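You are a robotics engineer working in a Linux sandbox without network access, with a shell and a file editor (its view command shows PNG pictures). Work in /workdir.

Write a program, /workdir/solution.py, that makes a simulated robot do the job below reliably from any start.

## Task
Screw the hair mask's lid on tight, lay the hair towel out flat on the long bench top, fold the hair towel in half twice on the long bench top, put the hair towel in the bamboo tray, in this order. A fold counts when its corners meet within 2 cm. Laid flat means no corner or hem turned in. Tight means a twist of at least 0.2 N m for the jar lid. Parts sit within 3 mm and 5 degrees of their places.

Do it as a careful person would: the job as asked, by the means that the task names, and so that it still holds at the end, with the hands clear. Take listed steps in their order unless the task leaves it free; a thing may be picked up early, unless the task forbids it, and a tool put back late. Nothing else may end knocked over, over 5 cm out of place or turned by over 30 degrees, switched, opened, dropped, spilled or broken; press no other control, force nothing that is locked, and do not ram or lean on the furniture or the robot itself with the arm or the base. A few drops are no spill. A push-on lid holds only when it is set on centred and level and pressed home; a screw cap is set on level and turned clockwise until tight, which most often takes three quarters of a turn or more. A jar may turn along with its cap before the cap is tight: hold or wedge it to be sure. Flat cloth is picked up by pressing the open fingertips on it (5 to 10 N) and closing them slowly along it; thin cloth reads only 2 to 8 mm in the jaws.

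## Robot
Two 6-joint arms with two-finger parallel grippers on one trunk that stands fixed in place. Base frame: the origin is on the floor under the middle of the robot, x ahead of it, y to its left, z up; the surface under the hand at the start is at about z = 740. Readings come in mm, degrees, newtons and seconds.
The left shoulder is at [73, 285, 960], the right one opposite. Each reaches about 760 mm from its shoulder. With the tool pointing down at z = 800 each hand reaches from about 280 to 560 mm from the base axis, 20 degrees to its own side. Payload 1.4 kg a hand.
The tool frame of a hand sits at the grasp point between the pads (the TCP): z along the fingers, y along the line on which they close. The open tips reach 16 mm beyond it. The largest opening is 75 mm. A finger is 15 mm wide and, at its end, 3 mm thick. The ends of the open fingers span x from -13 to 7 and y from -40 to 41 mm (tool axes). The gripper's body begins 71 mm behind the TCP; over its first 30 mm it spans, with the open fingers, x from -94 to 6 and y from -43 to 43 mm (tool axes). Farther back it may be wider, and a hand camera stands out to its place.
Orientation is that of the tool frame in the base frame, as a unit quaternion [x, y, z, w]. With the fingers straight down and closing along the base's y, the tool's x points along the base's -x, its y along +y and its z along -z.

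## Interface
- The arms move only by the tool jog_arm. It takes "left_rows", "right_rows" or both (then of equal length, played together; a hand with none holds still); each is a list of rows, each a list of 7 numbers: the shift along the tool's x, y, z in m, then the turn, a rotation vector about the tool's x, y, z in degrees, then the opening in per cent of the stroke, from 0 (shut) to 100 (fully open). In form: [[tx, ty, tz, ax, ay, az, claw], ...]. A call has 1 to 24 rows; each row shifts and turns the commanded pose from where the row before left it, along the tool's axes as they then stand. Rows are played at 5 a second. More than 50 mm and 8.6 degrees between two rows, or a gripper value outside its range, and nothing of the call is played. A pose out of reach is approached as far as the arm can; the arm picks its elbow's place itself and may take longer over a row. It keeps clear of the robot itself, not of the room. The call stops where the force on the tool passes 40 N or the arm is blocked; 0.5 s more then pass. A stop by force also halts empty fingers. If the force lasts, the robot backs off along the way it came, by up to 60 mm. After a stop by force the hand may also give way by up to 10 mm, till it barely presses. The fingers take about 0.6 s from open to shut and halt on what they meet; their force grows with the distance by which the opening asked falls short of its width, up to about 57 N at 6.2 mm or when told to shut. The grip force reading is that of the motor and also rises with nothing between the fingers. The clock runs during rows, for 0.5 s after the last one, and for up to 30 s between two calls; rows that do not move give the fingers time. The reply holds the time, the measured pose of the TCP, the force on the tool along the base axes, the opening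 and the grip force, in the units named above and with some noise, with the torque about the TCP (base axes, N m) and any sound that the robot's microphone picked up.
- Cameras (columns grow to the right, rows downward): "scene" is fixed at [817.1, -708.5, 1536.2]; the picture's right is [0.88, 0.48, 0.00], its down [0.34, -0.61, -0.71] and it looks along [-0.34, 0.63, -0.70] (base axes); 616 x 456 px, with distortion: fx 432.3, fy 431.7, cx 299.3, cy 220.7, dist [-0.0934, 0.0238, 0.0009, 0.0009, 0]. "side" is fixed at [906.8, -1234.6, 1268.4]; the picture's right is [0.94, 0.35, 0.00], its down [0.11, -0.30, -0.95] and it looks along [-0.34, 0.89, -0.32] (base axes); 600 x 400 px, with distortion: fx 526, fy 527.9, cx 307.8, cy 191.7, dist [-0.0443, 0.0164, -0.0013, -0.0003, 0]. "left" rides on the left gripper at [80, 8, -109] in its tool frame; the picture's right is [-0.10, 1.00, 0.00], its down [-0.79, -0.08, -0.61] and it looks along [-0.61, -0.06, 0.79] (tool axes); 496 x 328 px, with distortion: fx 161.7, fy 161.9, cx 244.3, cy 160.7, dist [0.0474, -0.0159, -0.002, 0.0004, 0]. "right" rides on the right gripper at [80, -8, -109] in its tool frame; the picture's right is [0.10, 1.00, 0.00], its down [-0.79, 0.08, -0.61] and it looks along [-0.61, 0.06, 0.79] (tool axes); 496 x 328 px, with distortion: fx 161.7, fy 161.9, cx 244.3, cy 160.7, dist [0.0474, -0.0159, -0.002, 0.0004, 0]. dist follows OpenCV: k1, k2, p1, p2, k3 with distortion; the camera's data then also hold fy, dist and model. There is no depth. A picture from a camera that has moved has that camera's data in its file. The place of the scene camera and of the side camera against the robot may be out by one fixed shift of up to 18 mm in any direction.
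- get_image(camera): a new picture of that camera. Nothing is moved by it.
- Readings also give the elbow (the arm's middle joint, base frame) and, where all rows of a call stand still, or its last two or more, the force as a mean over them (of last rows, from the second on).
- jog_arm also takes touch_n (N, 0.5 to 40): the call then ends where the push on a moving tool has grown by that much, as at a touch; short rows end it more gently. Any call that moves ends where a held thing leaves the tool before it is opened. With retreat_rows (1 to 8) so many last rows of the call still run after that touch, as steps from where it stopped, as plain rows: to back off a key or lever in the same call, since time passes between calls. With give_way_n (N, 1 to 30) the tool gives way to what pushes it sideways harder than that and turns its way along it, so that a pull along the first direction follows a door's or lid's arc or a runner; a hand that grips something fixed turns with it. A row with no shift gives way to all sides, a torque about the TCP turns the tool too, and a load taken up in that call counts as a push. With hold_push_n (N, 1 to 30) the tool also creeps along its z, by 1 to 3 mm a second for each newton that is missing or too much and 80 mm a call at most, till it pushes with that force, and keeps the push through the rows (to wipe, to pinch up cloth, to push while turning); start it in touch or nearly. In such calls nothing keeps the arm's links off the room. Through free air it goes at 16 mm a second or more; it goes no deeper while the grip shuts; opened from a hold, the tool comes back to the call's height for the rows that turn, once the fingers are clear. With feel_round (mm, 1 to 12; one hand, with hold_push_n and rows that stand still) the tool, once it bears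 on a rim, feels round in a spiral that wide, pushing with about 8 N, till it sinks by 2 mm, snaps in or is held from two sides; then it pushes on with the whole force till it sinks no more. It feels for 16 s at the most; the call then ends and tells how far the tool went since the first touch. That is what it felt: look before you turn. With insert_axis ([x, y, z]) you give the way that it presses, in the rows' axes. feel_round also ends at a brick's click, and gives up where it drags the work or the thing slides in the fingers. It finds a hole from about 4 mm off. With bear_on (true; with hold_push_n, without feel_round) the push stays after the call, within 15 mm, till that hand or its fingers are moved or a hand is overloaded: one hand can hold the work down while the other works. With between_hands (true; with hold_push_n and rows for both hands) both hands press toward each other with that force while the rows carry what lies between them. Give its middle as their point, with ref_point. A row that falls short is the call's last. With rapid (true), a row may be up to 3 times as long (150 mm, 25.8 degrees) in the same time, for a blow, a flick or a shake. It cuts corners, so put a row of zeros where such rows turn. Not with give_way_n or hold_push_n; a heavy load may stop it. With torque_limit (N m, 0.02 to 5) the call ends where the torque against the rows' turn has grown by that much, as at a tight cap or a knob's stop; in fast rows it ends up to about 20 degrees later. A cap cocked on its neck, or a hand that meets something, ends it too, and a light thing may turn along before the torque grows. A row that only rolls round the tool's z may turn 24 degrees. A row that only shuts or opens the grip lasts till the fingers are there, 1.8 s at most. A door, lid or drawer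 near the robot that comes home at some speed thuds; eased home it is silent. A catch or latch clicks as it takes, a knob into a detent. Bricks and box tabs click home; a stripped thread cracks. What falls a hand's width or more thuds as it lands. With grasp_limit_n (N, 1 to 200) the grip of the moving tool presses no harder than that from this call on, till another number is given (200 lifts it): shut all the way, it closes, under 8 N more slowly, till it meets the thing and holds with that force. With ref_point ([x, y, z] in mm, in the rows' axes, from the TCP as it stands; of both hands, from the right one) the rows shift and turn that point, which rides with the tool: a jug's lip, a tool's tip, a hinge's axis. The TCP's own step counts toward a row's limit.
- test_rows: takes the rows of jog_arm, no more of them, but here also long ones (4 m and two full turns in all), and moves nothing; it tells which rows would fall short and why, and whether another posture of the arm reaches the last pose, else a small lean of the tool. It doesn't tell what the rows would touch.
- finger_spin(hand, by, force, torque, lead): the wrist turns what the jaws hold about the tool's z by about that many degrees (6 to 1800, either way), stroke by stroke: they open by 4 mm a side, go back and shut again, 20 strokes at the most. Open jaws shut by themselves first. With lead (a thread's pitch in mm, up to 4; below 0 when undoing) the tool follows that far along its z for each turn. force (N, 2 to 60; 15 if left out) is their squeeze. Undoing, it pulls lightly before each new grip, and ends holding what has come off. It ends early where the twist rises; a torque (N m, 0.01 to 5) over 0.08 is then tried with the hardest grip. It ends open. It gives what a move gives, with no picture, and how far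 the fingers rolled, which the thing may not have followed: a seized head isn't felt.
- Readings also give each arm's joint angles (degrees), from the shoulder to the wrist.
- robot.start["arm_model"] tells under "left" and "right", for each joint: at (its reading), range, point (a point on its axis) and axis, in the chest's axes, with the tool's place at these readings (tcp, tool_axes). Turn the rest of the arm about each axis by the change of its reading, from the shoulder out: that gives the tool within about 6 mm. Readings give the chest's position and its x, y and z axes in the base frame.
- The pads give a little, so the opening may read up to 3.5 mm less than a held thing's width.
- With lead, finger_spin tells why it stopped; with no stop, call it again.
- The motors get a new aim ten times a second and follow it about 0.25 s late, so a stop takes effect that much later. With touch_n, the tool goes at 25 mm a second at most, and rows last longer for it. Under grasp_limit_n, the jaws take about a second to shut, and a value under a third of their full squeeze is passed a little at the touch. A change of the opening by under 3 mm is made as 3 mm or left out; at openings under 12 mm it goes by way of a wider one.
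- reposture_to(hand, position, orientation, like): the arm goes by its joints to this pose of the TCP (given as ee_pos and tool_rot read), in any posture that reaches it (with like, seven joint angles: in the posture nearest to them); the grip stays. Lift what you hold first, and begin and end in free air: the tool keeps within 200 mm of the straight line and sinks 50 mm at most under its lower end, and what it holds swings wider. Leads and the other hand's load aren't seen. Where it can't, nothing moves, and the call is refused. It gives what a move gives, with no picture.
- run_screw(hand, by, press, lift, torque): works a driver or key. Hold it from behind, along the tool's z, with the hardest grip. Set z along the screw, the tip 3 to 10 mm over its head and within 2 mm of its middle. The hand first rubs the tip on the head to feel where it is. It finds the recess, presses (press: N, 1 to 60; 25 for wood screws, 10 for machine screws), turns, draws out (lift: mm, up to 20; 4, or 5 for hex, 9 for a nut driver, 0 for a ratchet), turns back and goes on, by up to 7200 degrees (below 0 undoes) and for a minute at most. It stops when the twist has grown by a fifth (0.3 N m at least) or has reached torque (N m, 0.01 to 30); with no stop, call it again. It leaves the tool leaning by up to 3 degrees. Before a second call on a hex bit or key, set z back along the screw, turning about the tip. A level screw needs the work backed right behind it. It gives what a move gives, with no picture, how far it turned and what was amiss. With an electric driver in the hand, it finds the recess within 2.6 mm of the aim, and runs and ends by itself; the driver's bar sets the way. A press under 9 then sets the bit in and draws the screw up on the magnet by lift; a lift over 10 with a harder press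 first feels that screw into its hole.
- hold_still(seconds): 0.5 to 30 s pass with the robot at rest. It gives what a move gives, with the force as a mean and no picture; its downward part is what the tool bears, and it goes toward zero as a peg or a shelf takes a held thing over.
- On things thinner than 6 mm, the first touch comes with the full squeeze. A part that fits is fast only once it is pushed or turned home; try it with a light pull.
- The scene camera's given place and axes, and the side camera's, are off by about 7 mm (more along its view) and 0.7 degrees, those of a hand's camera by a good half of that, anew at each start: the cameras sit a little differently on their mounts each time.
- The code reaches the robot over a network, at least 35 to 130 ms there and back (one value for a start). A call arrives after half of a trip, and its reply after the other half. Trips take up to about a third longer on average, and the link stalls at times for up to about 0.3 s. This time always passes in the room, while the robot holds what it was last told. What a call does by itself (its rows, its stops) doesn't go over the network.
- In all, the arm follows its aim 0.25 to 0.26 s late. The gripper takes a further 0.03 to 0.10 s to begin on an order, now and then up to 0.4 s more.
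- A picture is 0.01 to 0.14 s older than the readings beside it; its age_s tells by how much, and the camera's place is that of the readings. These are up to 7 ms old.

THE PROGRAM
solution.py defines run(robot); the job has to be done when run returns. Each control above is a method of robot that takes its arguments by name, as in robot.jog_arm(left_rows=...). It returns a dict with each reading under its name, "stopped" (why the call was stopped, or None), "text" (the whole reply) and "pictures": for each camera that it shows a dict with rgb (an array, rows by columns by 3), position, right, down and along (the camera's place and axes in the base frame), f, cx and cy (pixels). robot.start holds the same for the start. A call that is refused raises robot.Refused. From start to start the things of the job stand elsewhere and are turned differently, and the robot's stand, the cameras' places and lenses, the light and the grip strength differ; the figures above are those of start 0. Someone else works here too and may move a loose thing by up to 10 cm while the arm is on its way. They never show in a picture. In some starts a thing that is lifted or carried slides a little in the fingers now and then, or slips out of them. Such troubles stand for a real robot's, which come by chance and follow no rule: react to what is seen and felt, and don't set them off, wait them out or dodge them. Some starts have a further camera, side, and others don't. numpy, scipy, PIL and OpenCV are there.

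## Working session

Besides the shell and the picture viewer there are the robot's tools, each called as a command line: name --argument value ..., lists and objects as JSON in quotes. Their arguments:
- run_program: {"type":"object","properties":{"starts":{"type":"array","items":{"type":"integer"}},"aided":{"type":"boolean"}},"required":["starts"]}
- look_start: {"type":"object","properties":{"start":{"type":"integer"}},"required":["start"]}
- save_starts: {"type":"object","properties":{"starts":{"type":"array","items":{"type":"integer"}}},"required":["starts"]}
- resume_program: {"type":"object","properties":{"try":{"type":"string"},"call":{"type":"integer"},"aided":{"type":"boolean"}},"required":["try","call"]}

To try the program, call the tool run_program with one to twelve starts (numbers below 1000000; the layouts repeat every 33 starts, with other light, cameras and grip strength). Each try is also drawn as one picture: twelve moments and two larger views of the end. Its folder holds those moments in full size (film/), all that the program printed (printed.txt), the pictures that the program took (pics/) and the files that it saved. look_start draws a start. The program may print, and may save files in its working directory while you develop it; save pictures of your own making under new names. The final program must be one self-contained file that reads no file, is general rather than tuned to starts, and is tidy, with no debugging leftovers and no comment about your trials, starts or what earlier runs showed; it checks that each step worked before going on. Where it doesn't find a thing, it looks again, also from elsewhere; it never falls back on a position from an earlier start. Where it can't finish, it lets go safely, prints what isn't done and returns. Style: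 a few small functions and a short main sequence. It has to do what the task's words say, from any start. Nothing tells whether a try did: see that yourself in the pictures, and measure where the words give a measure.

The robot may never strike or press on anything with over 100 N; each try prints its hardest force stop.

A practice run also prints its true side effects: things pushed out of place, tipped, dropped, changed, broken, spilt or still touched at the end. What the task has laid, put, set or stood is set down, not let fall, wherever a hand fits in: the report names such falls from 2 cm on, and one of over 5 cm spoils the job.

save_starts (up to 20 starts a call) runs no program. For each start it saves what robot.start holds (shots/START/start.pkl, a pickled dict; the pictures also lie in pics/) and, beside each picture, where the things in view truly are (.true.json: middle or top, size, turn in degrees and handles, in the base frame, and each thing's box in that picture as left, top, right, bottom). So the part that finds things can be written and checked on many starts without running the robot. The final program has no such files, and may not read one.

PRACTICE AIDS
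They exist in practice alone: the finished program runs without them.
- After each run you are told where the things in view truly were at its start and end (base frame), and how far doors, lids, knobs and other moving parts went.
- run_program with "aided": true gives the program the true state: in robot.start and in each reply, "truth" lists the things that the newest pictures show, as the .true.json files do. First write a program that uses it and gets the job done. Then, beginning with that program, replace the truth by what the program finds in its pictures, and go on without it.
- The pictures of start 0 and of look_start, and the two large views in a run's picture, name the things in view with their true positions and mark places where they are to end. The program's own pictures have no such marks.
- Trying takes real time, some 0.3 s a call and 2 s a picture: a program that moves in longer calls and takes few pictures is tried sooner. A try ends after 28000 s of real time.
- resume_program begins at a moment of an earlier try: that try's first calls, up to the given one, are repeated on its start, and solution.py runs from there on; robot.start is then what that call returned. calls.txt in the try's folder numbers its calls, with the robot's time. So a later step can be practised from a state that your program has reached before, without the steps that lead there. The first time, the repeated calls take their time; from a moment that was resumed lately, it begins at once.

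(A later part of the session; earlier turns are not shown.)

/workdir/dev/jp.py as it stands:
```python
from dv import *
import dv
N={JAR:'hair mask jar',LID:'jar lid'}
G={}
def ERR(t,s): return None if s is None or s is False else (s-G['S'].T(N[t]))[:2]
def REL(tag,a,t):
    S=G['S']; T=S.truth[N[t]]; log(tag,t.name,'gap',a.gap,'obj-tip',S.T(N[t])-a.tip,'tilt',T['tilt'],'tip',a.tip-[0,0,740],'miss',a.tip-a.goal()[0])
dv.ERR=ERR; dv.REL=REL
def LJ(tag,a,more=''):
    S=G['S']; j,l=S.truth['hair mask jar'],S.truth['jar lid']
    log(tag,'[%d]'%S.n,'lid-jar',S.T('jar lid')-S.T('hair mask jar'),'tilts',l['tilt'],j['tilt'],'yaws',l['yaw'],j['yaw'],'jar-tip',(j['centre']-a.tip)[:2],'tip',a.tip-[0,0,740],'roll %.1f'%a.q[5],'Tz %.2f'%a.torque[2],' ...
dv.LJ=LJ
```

View /tmp/a.png

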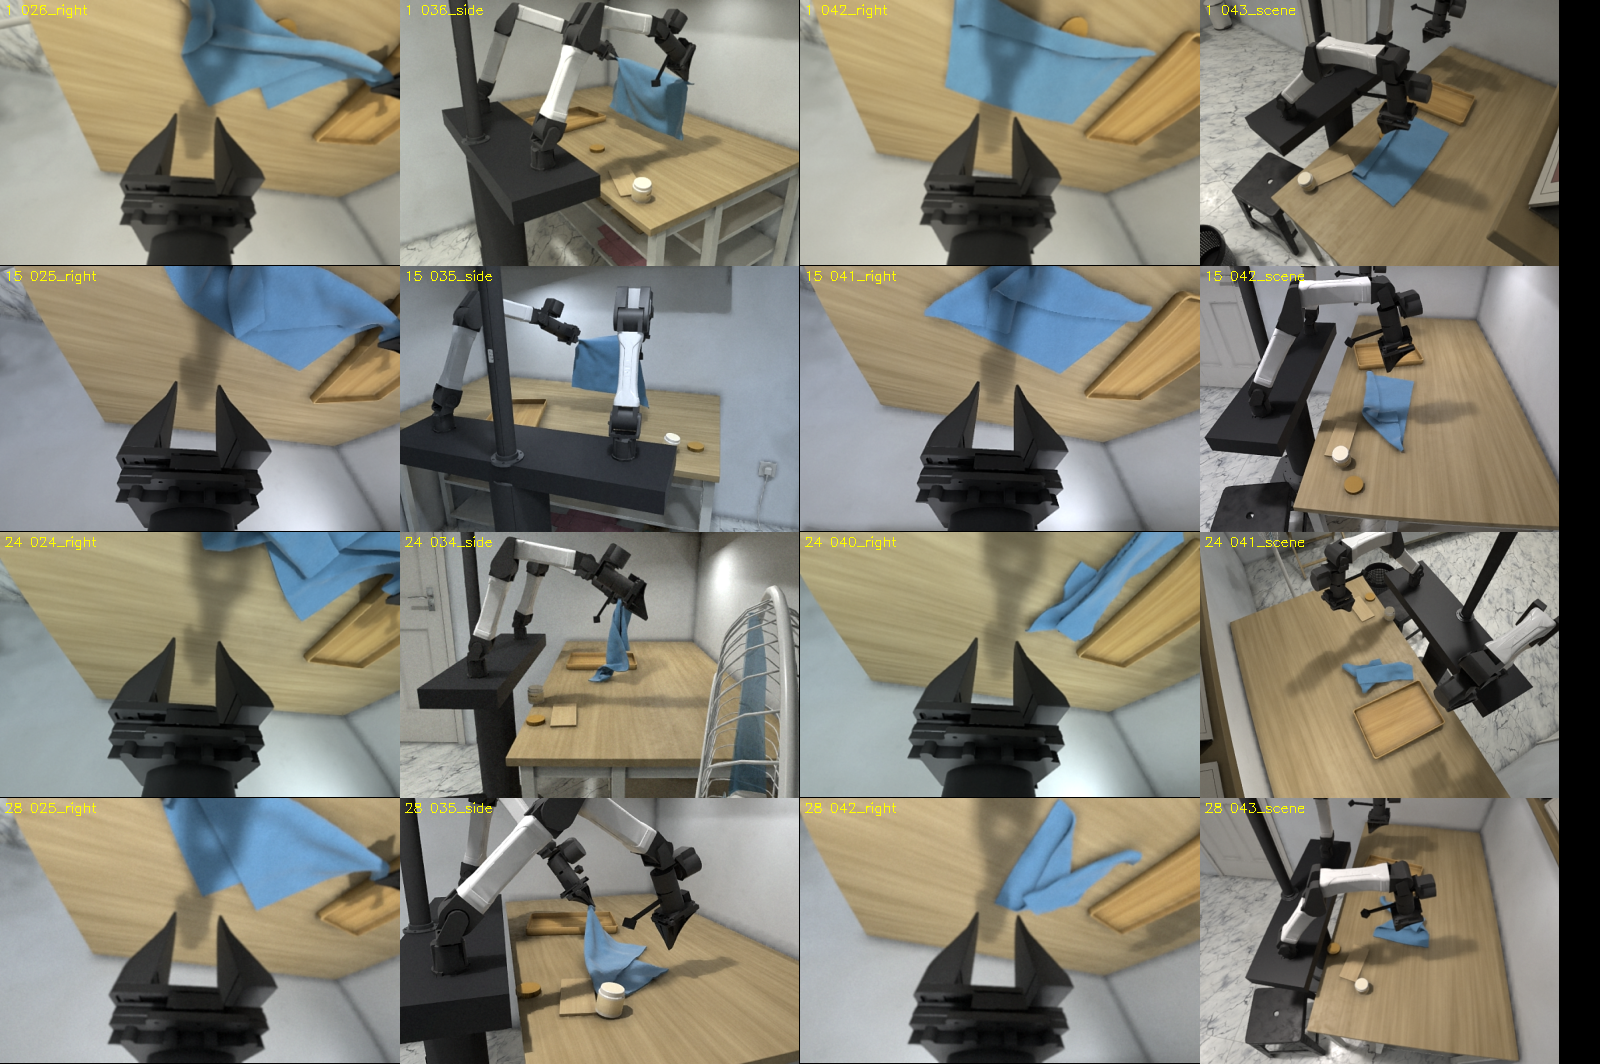

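```bash
cd /workdir; ls; ls dev dev/src runs; wc -l dev/src/*.py solution.py; cat dev/src/a_core.py
```

```text
dev
pics
runs
sheet.py
shots
solution.py
start0
dev:
__pycache__
cal.py
cam.py
dv.py
fake.py
fit0.py
fit1.py
jp.py
lg.sh
lib0.py
lidfit.py
ms.py
ps.py
src
stiff.py
t_cal2.py
t_dry.py
t_extra.py
t_find.py
t_ortho.py
t_truthfit.py
t_votes.py
tips.py
tw.py

dev/src:
a_core.py
b_sight.py
c_room.py
d_jar.py

runs:
003_start0
004_start0
005_start0
006_start0
006_start11
006_start18
006_start3
007_start11
007_start22
007_start3
008_start16
008_start2
009_start11
009_start24
009_start29
009_start3
010_start0
010_start1
010_start21
010_start5
011_start0
011_start21
011_start23
011_start24
011_start5
011_start7
012_start1
012_start19
012_start24
012_start28
013_start1
013_start15
013_start24
013_start28
014_start1
014_start15
014_start24
014_start28
015_start1
016_start10
016_start14
016_start17
016_start2
016_start20
016_start26
016_start6
016_start7
017_start10
017_start20
017_start6
017_start7
018_start10
018_start20
018_start6
018_start7
  316 dev/src/a_core.py
  306 dev/src/b_sight.py
   79 dev/src/c_room.py
  126 dev/src/d_jar.py
   38 solution.py
  865 total
"""Screw the hair mask's lid on, lay the towel flat, fold it twice and put it in the tray.

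Lengths are in mm and angles in degrees, in the robot's base frame.
"""
import itertools
import re

import cv2
import numpy as np
from scipy.ndimage import map_coordinates
from scipy.optimize import least_squares
from scipy.spatial.transform import Rotation

BENCH_Z = 740.0
UP = np.array([0.0, 0.0, 1.0])


class Trouble(Exception):
    """A step cannot be carried out."""


# ------------------------------------------------------------------ geometry

def turn(axis, degrees):
    """Rotation matrix about the x (0), y (1) or z (2) axis."""
    c, s = np.cos(np.radians(degrees)), np.sin(np.radians(degrees))
    i, j = (axis + 1) % 3, (axis + 2) % 3
    m = np.eye(3)
    m[i, i], m[i, j], m[j, i], m[j, j] = c, -s, s, c
    return m


def rotation(vector):
    return Rotation.from_rotvec(vector, degrees=True).as_matrix()


def rotation_vector(matrix):
    return Rotation.from_matrix(matrix).as_rotvec(degrees=True)


def norm(v):
    return np.linalg.norm(v, axis=-1)


def unit(v):
    return v / np.maximum(norm(v), 1e-9)[..., None]


def bearing(v):
    return np.degrees(np.arctan2(v[1], v[0]))


def heading(degrees):
    return turn(2, degrees)[:, 0]


def wrap(degrees, period=360):
    return (degrees + period / 2) % period - period / 2


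def at(point, height):
    """The point at this height over the bench."""
    return np.array([point[0], point[1], BENCH_Z + height])


def flat(v):
    return np.array([v[0], v[1], 0.0])


# ---------------------------------------------------------------- kinematics

DOWN = np.diag([-1.0, 1.0, -1.0])
SHOULDER, UPPER_ARM, FOREARM, WRIST, ELBOW_BEND = 20.0, 264.0, 252.3, 73.9, 13.76
TOOL = np.array([44.0, 0.0, 166.4])
TIP = np.array([-3.0, 0.0, 16.0])
LOW = np.array([-140, -85, 24, -86, -84, -115])
HIGH = np.array([140, 112, 168, 86, 84, 115])
STIFFNESS = np.array([80, 80, 80, 10, 10, 10])
FRICTION = np.array([0.2, 0.55, 0.35, 0.25, 0.1, 0.33])


def wrist_turn(pitch, side, roll):
    return turn(1, -pitch) @ turn(0, side) @ turn(2, roll) @ DOWN


def chain(base, q):
    """Places and axes of the six joints, then the fingertips' place and the tool's axes."""
    plane = turn(2, q[0])
    shoulder = base + plane[:, 0] * SHOULDER
    elbow = shoulder + plane @ turn(1, q[1])[:, 2] * UPPER_ARM
    wrist = elbow + plane @ turn(1, q[1] + q[2] - ELBOW_BEND)[:, 2] * FOREARM
    link = plane @ turn(1, q[1] + q[2] + q[3] - 180)
    centre = wrist - link[:, 2] * WRIST
    tool = link @ wrist_turn(0, q[4], q[5])
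    places = np.array([base, shoulder, elbow, wrist, centre, centre])
    axes = np.array([UP, plane[:, 1], plane[:, 1], plane[:, 1], link[:, 0], -tool[:, 2]])
    return places, axes, centre + tool @ (TOOL + TIP), tool


def inverse(base, tip, tool):
    """Joint angles that put the fingertips there; beyond the reach the elbow is straight."""
    centre = tip - tool @ (TOOL + TIP) - base
    swing = bearing(centre)
    local = turn(2, -swing) @ tool
    side = np.degrees(np.arcsin(np.clip(local[1, 2], -1, 1)))
    pitch = np.degrees(np.arctan2(local[0, 2], -local[2, 2]))
    roll = bearing(wrist_turn(pitch, side, 0).T @ local @ [1, 0, 0] * [1, -1, 0])
    out = norm(centre[:2]) - SHOULDER - WRIST * np.sin(np.radians(pitch))
    up = centre[2] + WRIST * np.cos(np.radians(pitch))
    cosine = (out ** 2 + up ** 2 - UPPER_ARM ** 2 - FOREARM ** 2) / (2 * UPPER_ARM * FOREARM)
    bend = np.arccos(np.clip(cosine, -1, 1))
    lean = np.degrees(np.arctan2(out, up)
                      - np.arctan2(FOREARM * np.sin(bend), UPPER_ARM + FOREARM * np.cos(bend)))
    elbow = np.degrees(bend) + ELBOW_BEND
    return np.array([swing, lean, elbow, 180 - pitch - lean - elbow, side, roll])


def leaning(yaw, tilt):
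    """The tool pointing down and toward yaw, with both fingertips at one height."""
    return turn(2, yaw) @ turn(1, -tilt) @ DOWN


def yaw_of(tool):
    return bearing(tool[:, 1]) - 90


def tilt_of(tool):
    return np.degrees(np.arccos(np.clip(-tool[2, 2], -1, 1)))


class Arm:
    """One arm. Its poses are those of the point between the fingertips, as they truly are."""

    def __init__(self, name):
        self.name = name
        self.sign = 1 if name == 'left' else -1
        self.base = np.array([60.0, 300.0 * self.sign, 960.0])
        self.offset = np.zeros(6)
        self.grip = 75.0

    def read(self, reply):
        tool = Rotation.from_quat(reply[self.name + '_tool_rot']).as_matrix()
        self.read_pose = np.array(reply[self.name + '_ee_pos']), tool
        self.q = inverse(self.base, self.read_pose[0] + tool @ TIP, tool) + self.offset
        self.tip, self.tool = chain(self.base, self.q)[2:]
        self.gap = reply[self.name + '_finger_gap']
        self.force = np.array(reply[self.name + '_contact_force'])
        self.torque = np.array(reply[self.name + '_wrist_torque'])

    def rest(self):
        """Take the measured pose as the commanded one."""
        self.sent, self.aim, self.trim = self.read_pose, self.q, np.zeros(6)

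    def goal(self):
        return chain(self.base, self.aim)[2:]

    def leeway(self, q):
        """Degrees to the nearest joint limit."""
        return min((q - self.offset - LOW).min(), (HIGH - q + self.offset).min())

    def reaches(self, tip, tool, margin=2.0):
        return self.leeway(inverse(self.base, tip, tool)) > margin

    def pose(self, tip, pitch=0, roll=0, yaw=None, lift=0):
        """The pose with the pitch nearest to the one asked that is in reach, also when lifted."""
        for tilt in sorted(range(-20, 130, 2), key=lambda other: abs(other - pitch)):
            tool = self.posed(tip, tilt, 0, roll) if yaw is None else leaning(yaw, tilt)
            if self.reaches(tip, tool) and (not lift or self.reaches(tip + lift * UP, tool)):
                return tip, tool
        raise Trouble('the %s hand cannot reach %s' % (self.name, tip.round()))

    def posed(self, tip, pitch, side=0.0, roll=0.0):
        """The tool's axes for wrist angles given against the arm's own plane."""
        wrist = wrist_turn(pitch, side, roll)
        way = (tip - self.base)[:2]
        skew = np.clip((wrist @ (TOOL + TIP))[1] / norm(way), -1, 1)
        return turn(2, bearing(way) - np.degrees(np.arcsin(skew))) @ wrist

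    def line(self, start, end, shares):
        """Joint angles along the straight line between two postures."""
        tips = [chain(self.base, q)[2] for q in (start, end)]
        wrists = [np.array([180 - q[1:4].sum(), q[4], q[5]]) for q in (start, end)]
        path = []
        for share in shares:
            tip = tips[0] + share * (tips[1] - tips[0])
            wrist = wrists[0] + share * (wrists[1] - wrists[0])
            for extra in range(0, 60, 2):
                q = inverse(self.base, tip, self.posed(tip, *(wrist + [extra, 0, 0])))
                if self.leeway(q) > min(0, self.leeway(start), self.leeway(end)) - 0.5:
                    break
            else:
                q = start + share * (end - start)
            path.append(q)
        return path

    def pushing(self, q, force):
        """How far the soft joints must be told beyond q to push with this force."""
        places, axes, tip, _ = chain(self.base, q)
        torques = np.cross(axes, (tip - places) / 1000) @ force
        return np.degrees(torques / STIFFNESS)

    def row(self, q, grip):
        """The row that takes the commanded pose to these joint angles."""
        tip, tool = chain(self.base, np.clip(q - self.offset, LOW - 2, HIGH + 2))[2:]
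        place, (last_place, last_tool) = tip - tool @ TIP, self.sent
        shift, spin = last_tool.T @ (place - last_place), rotation_vector(last_tool.T @ tool)
        shift, spin = shift / max(1, norm(shift) / 49.5), spin / max(1, norm(spin) / 8.5)
        self.sent = last_place + last_tool @ shift, last_tool @ rotation(spin)
        return [*map(float, shift / 1000), *map(float, spin), float(np.clip(grip / 0.75, 0, 100))]


# -------------------------------------------------------------------- motion

class Body:
    """Both arms, moved together."""

    def __init__(self, robot):
        self.robot = robot
        self.left, self.right = self.arms = Arm('left'), Arm('right')
        self.update(robot.start)
        for arm in self.arms:
            arm.rest()
            arm.grip = arm.gap if arm.gap > 15 else 0.0

    def other(self, arm):
        return self.left if arm is self.right else self.right

    def update(self, reply):
        self.reply = reply
        for arm in self.arms:
            arm.read(reply)

    def play(self, paths, **options):
        """Run lists of (joint angles, opening), one for each arm. True if nothing stopped it."""
        first = 0
        while first < len(next(iter(paths.values()))):
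            rows = {arm.name + '_rows': [arm.row(*step) for step in path[first:first + 24]]
                    for arm, path in paths.items()}
            self.update(self.robot.jog_arm(**rows, **options))
            why = self.reply['stopped']
            if why and 'left the tool' not in why:
                for arm in paths:
                    arm.rest()
                return False
            # Thin cloth can read as lost while it is held: the caller checks the grip.
            for arm in paths if why else ():
                arm.sent = arm.read_pose
            first += max(1, int(re.search(r'row (\d+)', why).group(1)) - 1) if why else 24
        return True

    def move(self, routes, speed=200.0, smooth=False, push=0.0, spin=37.5, **options):
        """Take each arm along its route: a pose (tip, tool or None), or a list of poses."""
        legs = {}
        for arm, route in routes.items():
            stops = [arm.aim]
            for tip, tool in route if isinstance(route, list) else [route]:
                tool = chain(arm.base, stops[-1])[3] if tool is None else tool
                stops.append(inverse(arm.base, tip, tool))
                if arm.leeway(stops[-1]) < -3:
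                    raise Trouble('the %s hand cannot reach %s' % (arm.name, tip.round()))
            legs[arm] = list(zip(stops, stops[1:]))
        lengths = np.max([[self.rows_needed(arm, *leg, speed, spin) for leg in legs[arm]]
                          for arm in legs], axis=0) + 1e-6
        count = int(np.ceil(lengths.sum() * (1.5 if smooth else 1)))
        times = np.arange(1, count + 1) / count
        if smooth:
            times = times ** 2 * (3 - 2 * times)
        progress = np.interp(times * lengths.sum(), np.r_[0, lengths.cumsum()],
                             np.arange(len(lengths) + 1))
        paths = {}
        for arm in legs:
            paths[arm] = []
            for along in progress:
                leg = min(int(along), len(lengths) - 1)
                q = arm.line(*legs[arm][leg], [along - leg])[0]
                moving = abs(q - arm.aim) > 0.03
                arm.trim = np.where(moving, FRICTION * np.sign(q - arm.aim), arm.trim)
                arm.aim = q
                paths[arm].append((q + arm.trim + arm.pushing(q, -push * UP), arm.grip))
        return self.play(paths, **options)

    @staticmethod
    def rows_needed(arm, start, end, speed, spin):
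        poses = [chain(arm.base, q)[2:] for q in arm.line(start, end, np.linspace(0, 1, 5))]
        angle = 4 * max(norm(rotation_vector(a[1].T @ b[1])) for a, b in zip(poses, poses[1:]))
        return 5 * max(norm(poses[-1][0] - poses[0][0]) / speed, angle / spin)

    def settle(self, arms, within=1.5):
        """Creep on against the joints' friction till the readings agree with the aim."""
        for _ in range(4):
            late = [arm for arm in arms if norm(arm.goal()[0] - arm.tip) > within]
            if not late:
                return
            for arm in late:
                miss = arm.aim - arm.q
                held = arm.trim + miss
                loose = FRICTION * np.sign(miss) * 0.8
                fresh = np.where(held * miss > loose * miss, held, loose)
                arm.trim = np.clip(np.where(abs(miss) > 0.08, fresh, arm.trim), -1.5, 1.5)
            self.play({arm: [(arm.aim + arm.trim, arm.grip)] for arm in late})

    def set_grip(self, openings, rows=1, push=0.0, **options):
        """Open or shut the fingers over so many rows, pushing down with this force."""
        paths = {}
        for arm, opening in openings.items():
            q = arm.aim + arm.trim + arm.pushing(arm.aim, -push * UP)
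            paths[arm] = [(q, g) for g in np.linspace(arm.grip, opening, rows + 1)[1:]]
            arm.grip = opening
        return self.play(paths, **options)

    def press(self, arms, force):
        """Bear down with this force, without any other motion."""
        self.set_grip({arm: arm.grip for arm in arms}, 2, force)

    def wait(self, seconds):
        self.update(self.robot.hold_still(seconds=seconds))
```

```bash
cd /workdir; cat dev/src/b_sight.py
```

```text
# ------------------------------------------------------------------- cameras

class Camera:
    """A camera, fixed in the room or riding on an arm, with the error found in its mount."""

    def __init__(self, name, data, arm=None):
        self.name, self.arm, self.error = name, arm, np.zeros(6)
        self.place, self.axes = given_pose(data)
        if arm:
            tcp, tool = arm.read_pose
            self.place, self.axes = tool.T @ (self.place - tcp) - TIP, tool.T @ self.axes

    def adapt(self, pictures, bench):
        """Learn how warm and how bright the bench top looks to this camera."""
        points = grid(bench.centre, 800, 12).reshape(-1, 3)
        points = points[bench.outside(points) < 0]
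        seen = np.concatenate([p.colours(p.pixels(points)) for p in pictures if p.camera is self])
        seen = seen[warmth(seen) > 0.05]
        self.wood, self.light = np.median(warmth(seen)), np.percentile(seen.sum(-1), 70)


def given_pose(data):
    return np.array(data['position']), np.array([data['right'], data['down'], data['along']]).T


def warmth(rgb):
    """Above 0 for wood, about 0 for grey, well below 0 for the towel."""
    return (rgb[..., 0] - rgb[..., 2]) / (rgb.sum(-1) + 15)


class Picture:
    def __init__(self, camera, data):
        self.camera = camera
        self.rgb = cv2.GaussianBlur(np.asarray(data['rgb'], np.float32), (0, 0), 0.6)
        self.focal = np.array([data['f'], data.get('fy', data['f'])])
        self.middle = np.array([data['cx'], data['cy']])
        self.dist = np.array(data.get('dist', np.zeros(5)), float)
        if camera.arm:
            place, axes = given_pose(data)
            tool = axes @ camera.axes.T
            self.read_tip = place - tool @ camera.place
            self.q = inverse(camera.arm.base, self.read_tip, tool)
        self.locate()

    def locate(self):
        camera, arm = self.camera, self.camera.arm
        self.tip, self.tool = chain(arm.base, self.q + arm.offset)[2:] if arm else (0, np.eye(3))
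        self.place = self.tip + self.tool @ (camera.place + camera.error[:3])
        self.axes = self.tool @ camera.axes @ rotation(camera.error[3:])

    def distorted(self, xy):
        k1, k2, p1, p2 = self.dist[:4]
        square = (xy ** 2).sum(-1, keepdims=True)
        return (xy * (1 + k1 * square + k2 * square ** 2) + [p2, p1] * (square + 2 * xy ** 2)
                + 2 * np.array([p1, p2]) * xy.prod(-1, keepdims=True))

    def pixels(self, points):
        """Where points show; those out of view come far outside the picture."""
        local = (points - self.place) @ self.axes
        xy = local[..., :2] / np.maximum(local[..., 2:], 0.1 * norm(local)[..., None])
        inside = norm(xy)[..., None] < 1.85
        return np.where(inside, self.distorted(xy) * self.focal, -1e4) + self.middle

    def local_rays(self, pixels):
        xy = seen = (pixels - self.middle) / self.focal
        for _ in range(6):
            xy = xy + seen - self.distorted(xy)
        return unit(np.concatenate([xy, np.ones_like(xy[..., :1])], -1))

    def rays(self, pixels):
        return self.local_rays(pixels) @ self.axes.T

    def colours(self, pixels):
        """The colours at these pixels, NaN outside the picture."""
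        rows, columns = pixels[..., 1], pixels[..., 0]
        return np.stack([map_coordinates(plane, [rows, columns], order=1, cval=np.nan)
                         for plane in self.rgb.transpose(2, 0, 1)], -1)

    def tint(self, rgb):
        """Warmth beyond that of the bench top; NaN where the dark robot is in the way."""
        tint, light = warmth(rgb) - self.camera.wood, rgb.sum(-1) / self.camera.light
        hidden = (light < 0.15) | ((light < 0.5) & (abs(tint - GREY_TINT) < 0.065))
        return np.where(hidden, np.nan, tint)

    def tints(self, points):
        return self.tint(self.colours(self.pixels(points)))

    def sharpness(self, points):
        """Pixels for each square millimetre of a level surface at these points."""
        way = self.place - points
        return self.focal[0] ** 2 * abs(way[..., 2]) / norm(way) ** 3

    def edges(self, pixels, normal, feature, reach):
        """Near each pixel, where the feature falls most steeply along the normal, and how far."""
        steps = np.arange(-reach - 1.5, reach + 1.6, 0.5)
        line = pixels[:, None] + steps[:, None] * normal[:, None]
        along = normal[:, None, ::-1] * [1, -1]
        profile = feature(sum(self.colours(line + k * along) for k in (-1, 0, 1)) / 3)
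        fall = np.nan_to_num(profile[:, :-4] - profile[:, 4:])
        best = fall[:, 1:-1].argmax(1)
        before, peak, after = (fall[np.arange(len(best)), best + k] for k in range(3))
        shift = steps[best + 3] + (after - before) / np.maximum(8 * peak - 4 * (before + after), 1e-9)
        clear = (np.maximum(before, after) <= peak) & (np.minimum(before, after) > 0)
        return pixels + shift[:, None] * normal, np.where(clear, peak, 0)

    def normals(self, points, outward):
        """In the picture, the outward direction of a level edge through each point."""
        pixels = self.pixels(points)
        normal = unit(self.pixels(points + np.cross(UP, outward)) - pixels)[:, ::-1] * [1, -1]
        return normal * np.sign((normal * (self.pixels(points + outward) - pixels)).sum(1))[:, None]


# ------------------------------------------------------------ finding things

BENCH_SIZE, TRAY_SIZE, BOARD_SIZE = (810.0, 1400.0), (330.0, 220.0), (170.0, 80.0)
TRAY_HEIGHT, BOARD_HEIGHT = 30.0, 8.0
GREY_TINT, TRAY_TINT, TOWEL_TINT = -0.115, 0.08, -0.29


def grid(centre, half, step, height=0.0):
    """Points of a square on a level; the first index runs along x and the second along y."""
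    steps = np.arange(-(half // step), half // step + 1) * step
    return at(centre, height) + np.stack(np.meshgrid(steps, steps, [0], indexing='ij'), -1)[:, :, 0]


class Shape:
    """A level rectangle whose first side runs along its yaw; with a radius it grows round."""

    def __init__(self, centre, yaw=0.0, size=(0, 0), height=0.0, radius=0.0):
        self.centre, self.yaw, self.size = at(centre, height), yaw, np.array(size, float)
        self.height, self.radius, self.axes = height, radius, turn(2, yaw)[:, :2]

    def point(self, local):
        return self.centre + np.asarray(local) @ self.axes.T

    def outside(self, points):
        """How far points lie outside it; below 0 inside."""
        beyond = abs((points - self.centre) @ self.axes) - self.size / 2
        return norm(np.maximum(beyond, 0)) + np.minimum(beyond.max(-1), 0) - self.radius

    def outline(self, count):
        """So many points along each side, and the outward direction at each."""
        shares = np.linspace(-1, 1, count + 2)[1:-1, None]
        sides = np.array([[1, 0], [0, 1], [-1, 0], [0, -1]])
        points = np.concatenate([side + shares * side[::-1] for side in sides]) * self.size / 2
        return self.point(points), np.repeat(sides, count, 0) @ self.axes.T


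def blend(pictures, points, vote, doubt=0.03):
    """The pictures' votes for these points, weighed by sharpness; 0 where none sees them."""
    votes = np.array([vote(picture, points) for picture in pictures])
    weights = np.array([p.sharpness(points) for p in pictures]) * ~np.isnan(votes)
    return (np.nansum(votes * weights, 0) / (weights.sum(0) + doubt)).astype(np.float32)


def match(votes, points, band, size=(0, 0), radius=0.0, allowed=True):
    """The shape with the most votes just inside its outline and the fewest just outside."""
    step, height = points[1, 0, 0] - points[0, 0, 0], points[0, 0, 2] - BENCH_Z
    around = grid([0, 0], norm(np.array(size)) / 2 + radius + band, step)
    best = -np.inf, None
    for yaw in range(-90, 90, 2) if size[0] else [0]:
        outside = Shape([0, 0], yaw, size, radius=radius).outside(around)
        inner, outer = (np.clip(k * outside / step, 0, 1) * (abs(outside) < band) for k in (-1, 1))
        kernel = (inner / inner.sum() - outer / outer.sum()).astype(np.float32)
        score = cv2.filter2D(votes, -1, kernel, borderType=cv2.BORDER_CONSTANT) * allowed
        if score.max() > best[0]:
            best = score.max(), Shape(points.reshape(-1, 3)[score.argmax()], yaw, size, height, radius)
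    return best


def like(tint):
    """A vote that is 1 for this tint, and -1 for the bench top and for what is far from both."""
    return lambda picture, points: np.clip(1.4 - 3 * abs(picture.tints(points) / tint - 1), -1, 1)


def find_bench(pictures):
    def wooden(picture, points):
        seen = picture.colours(picture.pixels(points))
        return np.where(seen.sum(-1) > 150, np.clip(warmth(seen) / 0.05 - 1.3, -1, 1), np.nan)

    points = grid([400, 100], 1600, 16)
    return match(blend(pictures, points, wooden, 0.003), points, 80, BENCH_SIZE)[1]


def find_tray(pictures, bench):
    points = grid(bench.centre, 780, 5, 0.6 * TRAY_HEIGHT)
    on_bench = bench.outside(points)
    votes = blend(pictures, points, like(TRAY_TINT))
    score, tray = match(votes, points, 30, TRAY_SIZE, allowed=on_bench < -80)
    return Shape(tray.centre, tray.yaw, TRAY_SIZE, TRAY_HEIGHT) if score > 0.5 else None


def find_board(pictures, bench, tray):
    """The board has the bench's colour, but it is paler and has sharp edges."""
    def paler(picture, points):
        seen = picture.colours(picture.pixels(points))
        wood = (abs(picture.tint(seen)) < 0.04).astype(np.float32)
        light = np.log(np.nan_to_num(seen.sum(-1)) + 1) * wood
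        around = cv2.blur(light, (9, 9)) / (cv2.blur(wood, (9, 9)) + 1e-6)
        return np.where(wood > 0, np.clip((light - around) / 0.07, -1, 1), np.nan)

    points = grid([350, 0], 720, 3, BOARD_HEIGHT)
    votes = blend([picture for picture in pictures if picture.camera.arm], points, paler)
    votes *= (bench.outside(points) < -15) & (tray.outside(points) > 30)
    score, board = match(votes, points, 9, BOARD_SIZE)
    return board if score > 0.4 else None


class Round:
    """A round thing: its tint and the rings (radius, height) that make its outline."""

    def __init__(self, name, tint, width, rings):
        self.name, self.tint, self.width, self.rings = name, tint, width, rings
        self.top_radius, self.height = rings[0]

    def search(self, pictures, near, half, allowed):
        """Its rough place within a square, or None."""
        points = grid(near, half, 3, self.height + 2)
        votes = blend(pictures, points, like(self.tint))
        score, shape = match(votes, points, 12, radius=self.top_radius, allowed=allowed(points))
        return at(shape.centre, 0) if score > 0.6 else None

    def measure(self, picture, foot):
        """The middle of its foot by its outline in one picture, or None."""
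        circle = np.array([heading(angle) for angle in range(0, 360, 5)])
        normal, sign = circle[::2, :2], np.sign(self.tint)
        rings = np.concatenate([radius * circle + height * UP for radius, height in self.rings])
        for reach in (9, 5, 3):
            outline = rings[(picture.pixels(foot + rings) @ normal.T).argmax(0)]
            pixels, fall = picture.edges(picture.pixels(foot + outline), normal,
                                         lambda rgb: sign * picture.tint(rgb), reach)
            inner = picture.tint(picture.colours(pixels - 2.5 * normal))
            outer = picture.tint(picture.colours(pixels + 2.5 * normal))
            good = (fall > 0.015) & (abs(inner / self.tint - 1) < 0.6) & (abs(outer) < 0.045)
            if good.sum() < 14:
                return None

            def misfit(shift):
                seen = picture.pixels(foot + flat(shift) + outline)
                return ((seen - pixels) * normal).sum(1)[good]

            foot = foot + flat(least_squares(misfit, [0, 0], loss='soft_l1').x)
        return foot


JAR = Round('jar', -0.07, 56, [(25, 56), (28, 44), (28, 40)])
LID = Round('lid', 0.12, 58, [(29, 14), (29, 0)])


# --------------------------------------------------------------- calibration

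# How far the joints (degrees), a camera's mount (mm, degrees) and the fingertips (mm) may be out.
ARM_DOUBT = np.array([1.5, 2.0, 2.0, 3.0, 3.0, 3.0, 2.5, 2.5, 2.5, 0.3, 0.3, 0.3])
TIP_DOUBT = 4.0
PLAY = 0.35


def bench_edges(picture, bench, reach):
    """Rays (camera axes) to the edges of the bench top, with each one's place on the outline."""
    points, outward = bench.outline(70)
    normal = picture.normals(points, outward)
    pixels, fall = picture.edges(picture.pixels(points), normal, warmth, reach)
    inner, outer = (picture.colours(pixels + k * normal) for k in (-3, 3))
    good = ((fall > 0.02) & (warmth(inner) > 0.07) & (warmth(outer) < 0.6 * warmth(inner))
            & (warmth(outer) > -0.1) & (outer.sum(-1) > 0.5 * inner.sum(-1))
            & (((points - picture.place) * outward).sum(1) > 0))
    return np.flatnonzero(good), picture.local_rays(pixels[good])


def edge_misfit(picture, points, outward, rays, slack):
    """How far the rays miss the edges, less what the play in the joints explains."""
    planes = unit(np.cross(points - picture.place, np.cross(UP, outward))) @ picture.axes
    miss = (planes * rays).sum(1) * picture.focal[0]
    weight = 1 / np.sqrt(1 + abs(miss) / slack)
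    lever = np.cross(rays, planes) * weight[:, None] * picture.focal[0] * np.radians(PLAY)
    play = np.linalg.solve(lever.T @ lever + np.eye(3), lever.T @ (weight * miss))
    return np.r_[weight * miss - lever @ play, play, (picture.tip - picture.read_tip) / TIP_DOUBT]


def calibrate(pictures, rough):
    """Fit the bench, the joints' offsets and the hand cameras' mounts to the bench's edges."""
    cameras = list(dict.fromkeys(picture.camera for picture in pictures))

    def assume(x):
        for camera, errors in zip(cameras, x[3:].reshape(-1, 12) * ARM_DOUBT):
            camera.arm.offset, camera.error = errors[:6], errors[6:]
        for picture in pictures:
            picture.locate()
        return Shape(rough.centre[:2] + 10 * x[:2], rough.yaw + x[2], BENCH_SIZE)

    def misfit(x):
        points, outward = assume(x).outline(70)
        return np.concatenate([x[3:], x[:3] / 5] + [
            edge_misfit(picture, points[index], outward[index], rays, reach / 4)
            for picture, (index, rays) in zip(pictures, found)])

    x = np.zeros(3 + 12 * len(cameras))
    for reach in (24, 24, 14, 14, 7, 7, 4, 4, 4):
        bench = assume(x)
        found = [bench_edges(picture, bench, reach) for picture in pictures]
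        misses = misfit(x)
        slopes = [(misfit(x + step) - misses) / 0.01 for step in 0.01 * np.eye(len(x))]
        x = x - np.linalg.lstsq(np.transpose(slopes), misses, rcond=None)[0]
    return assume(x)
```

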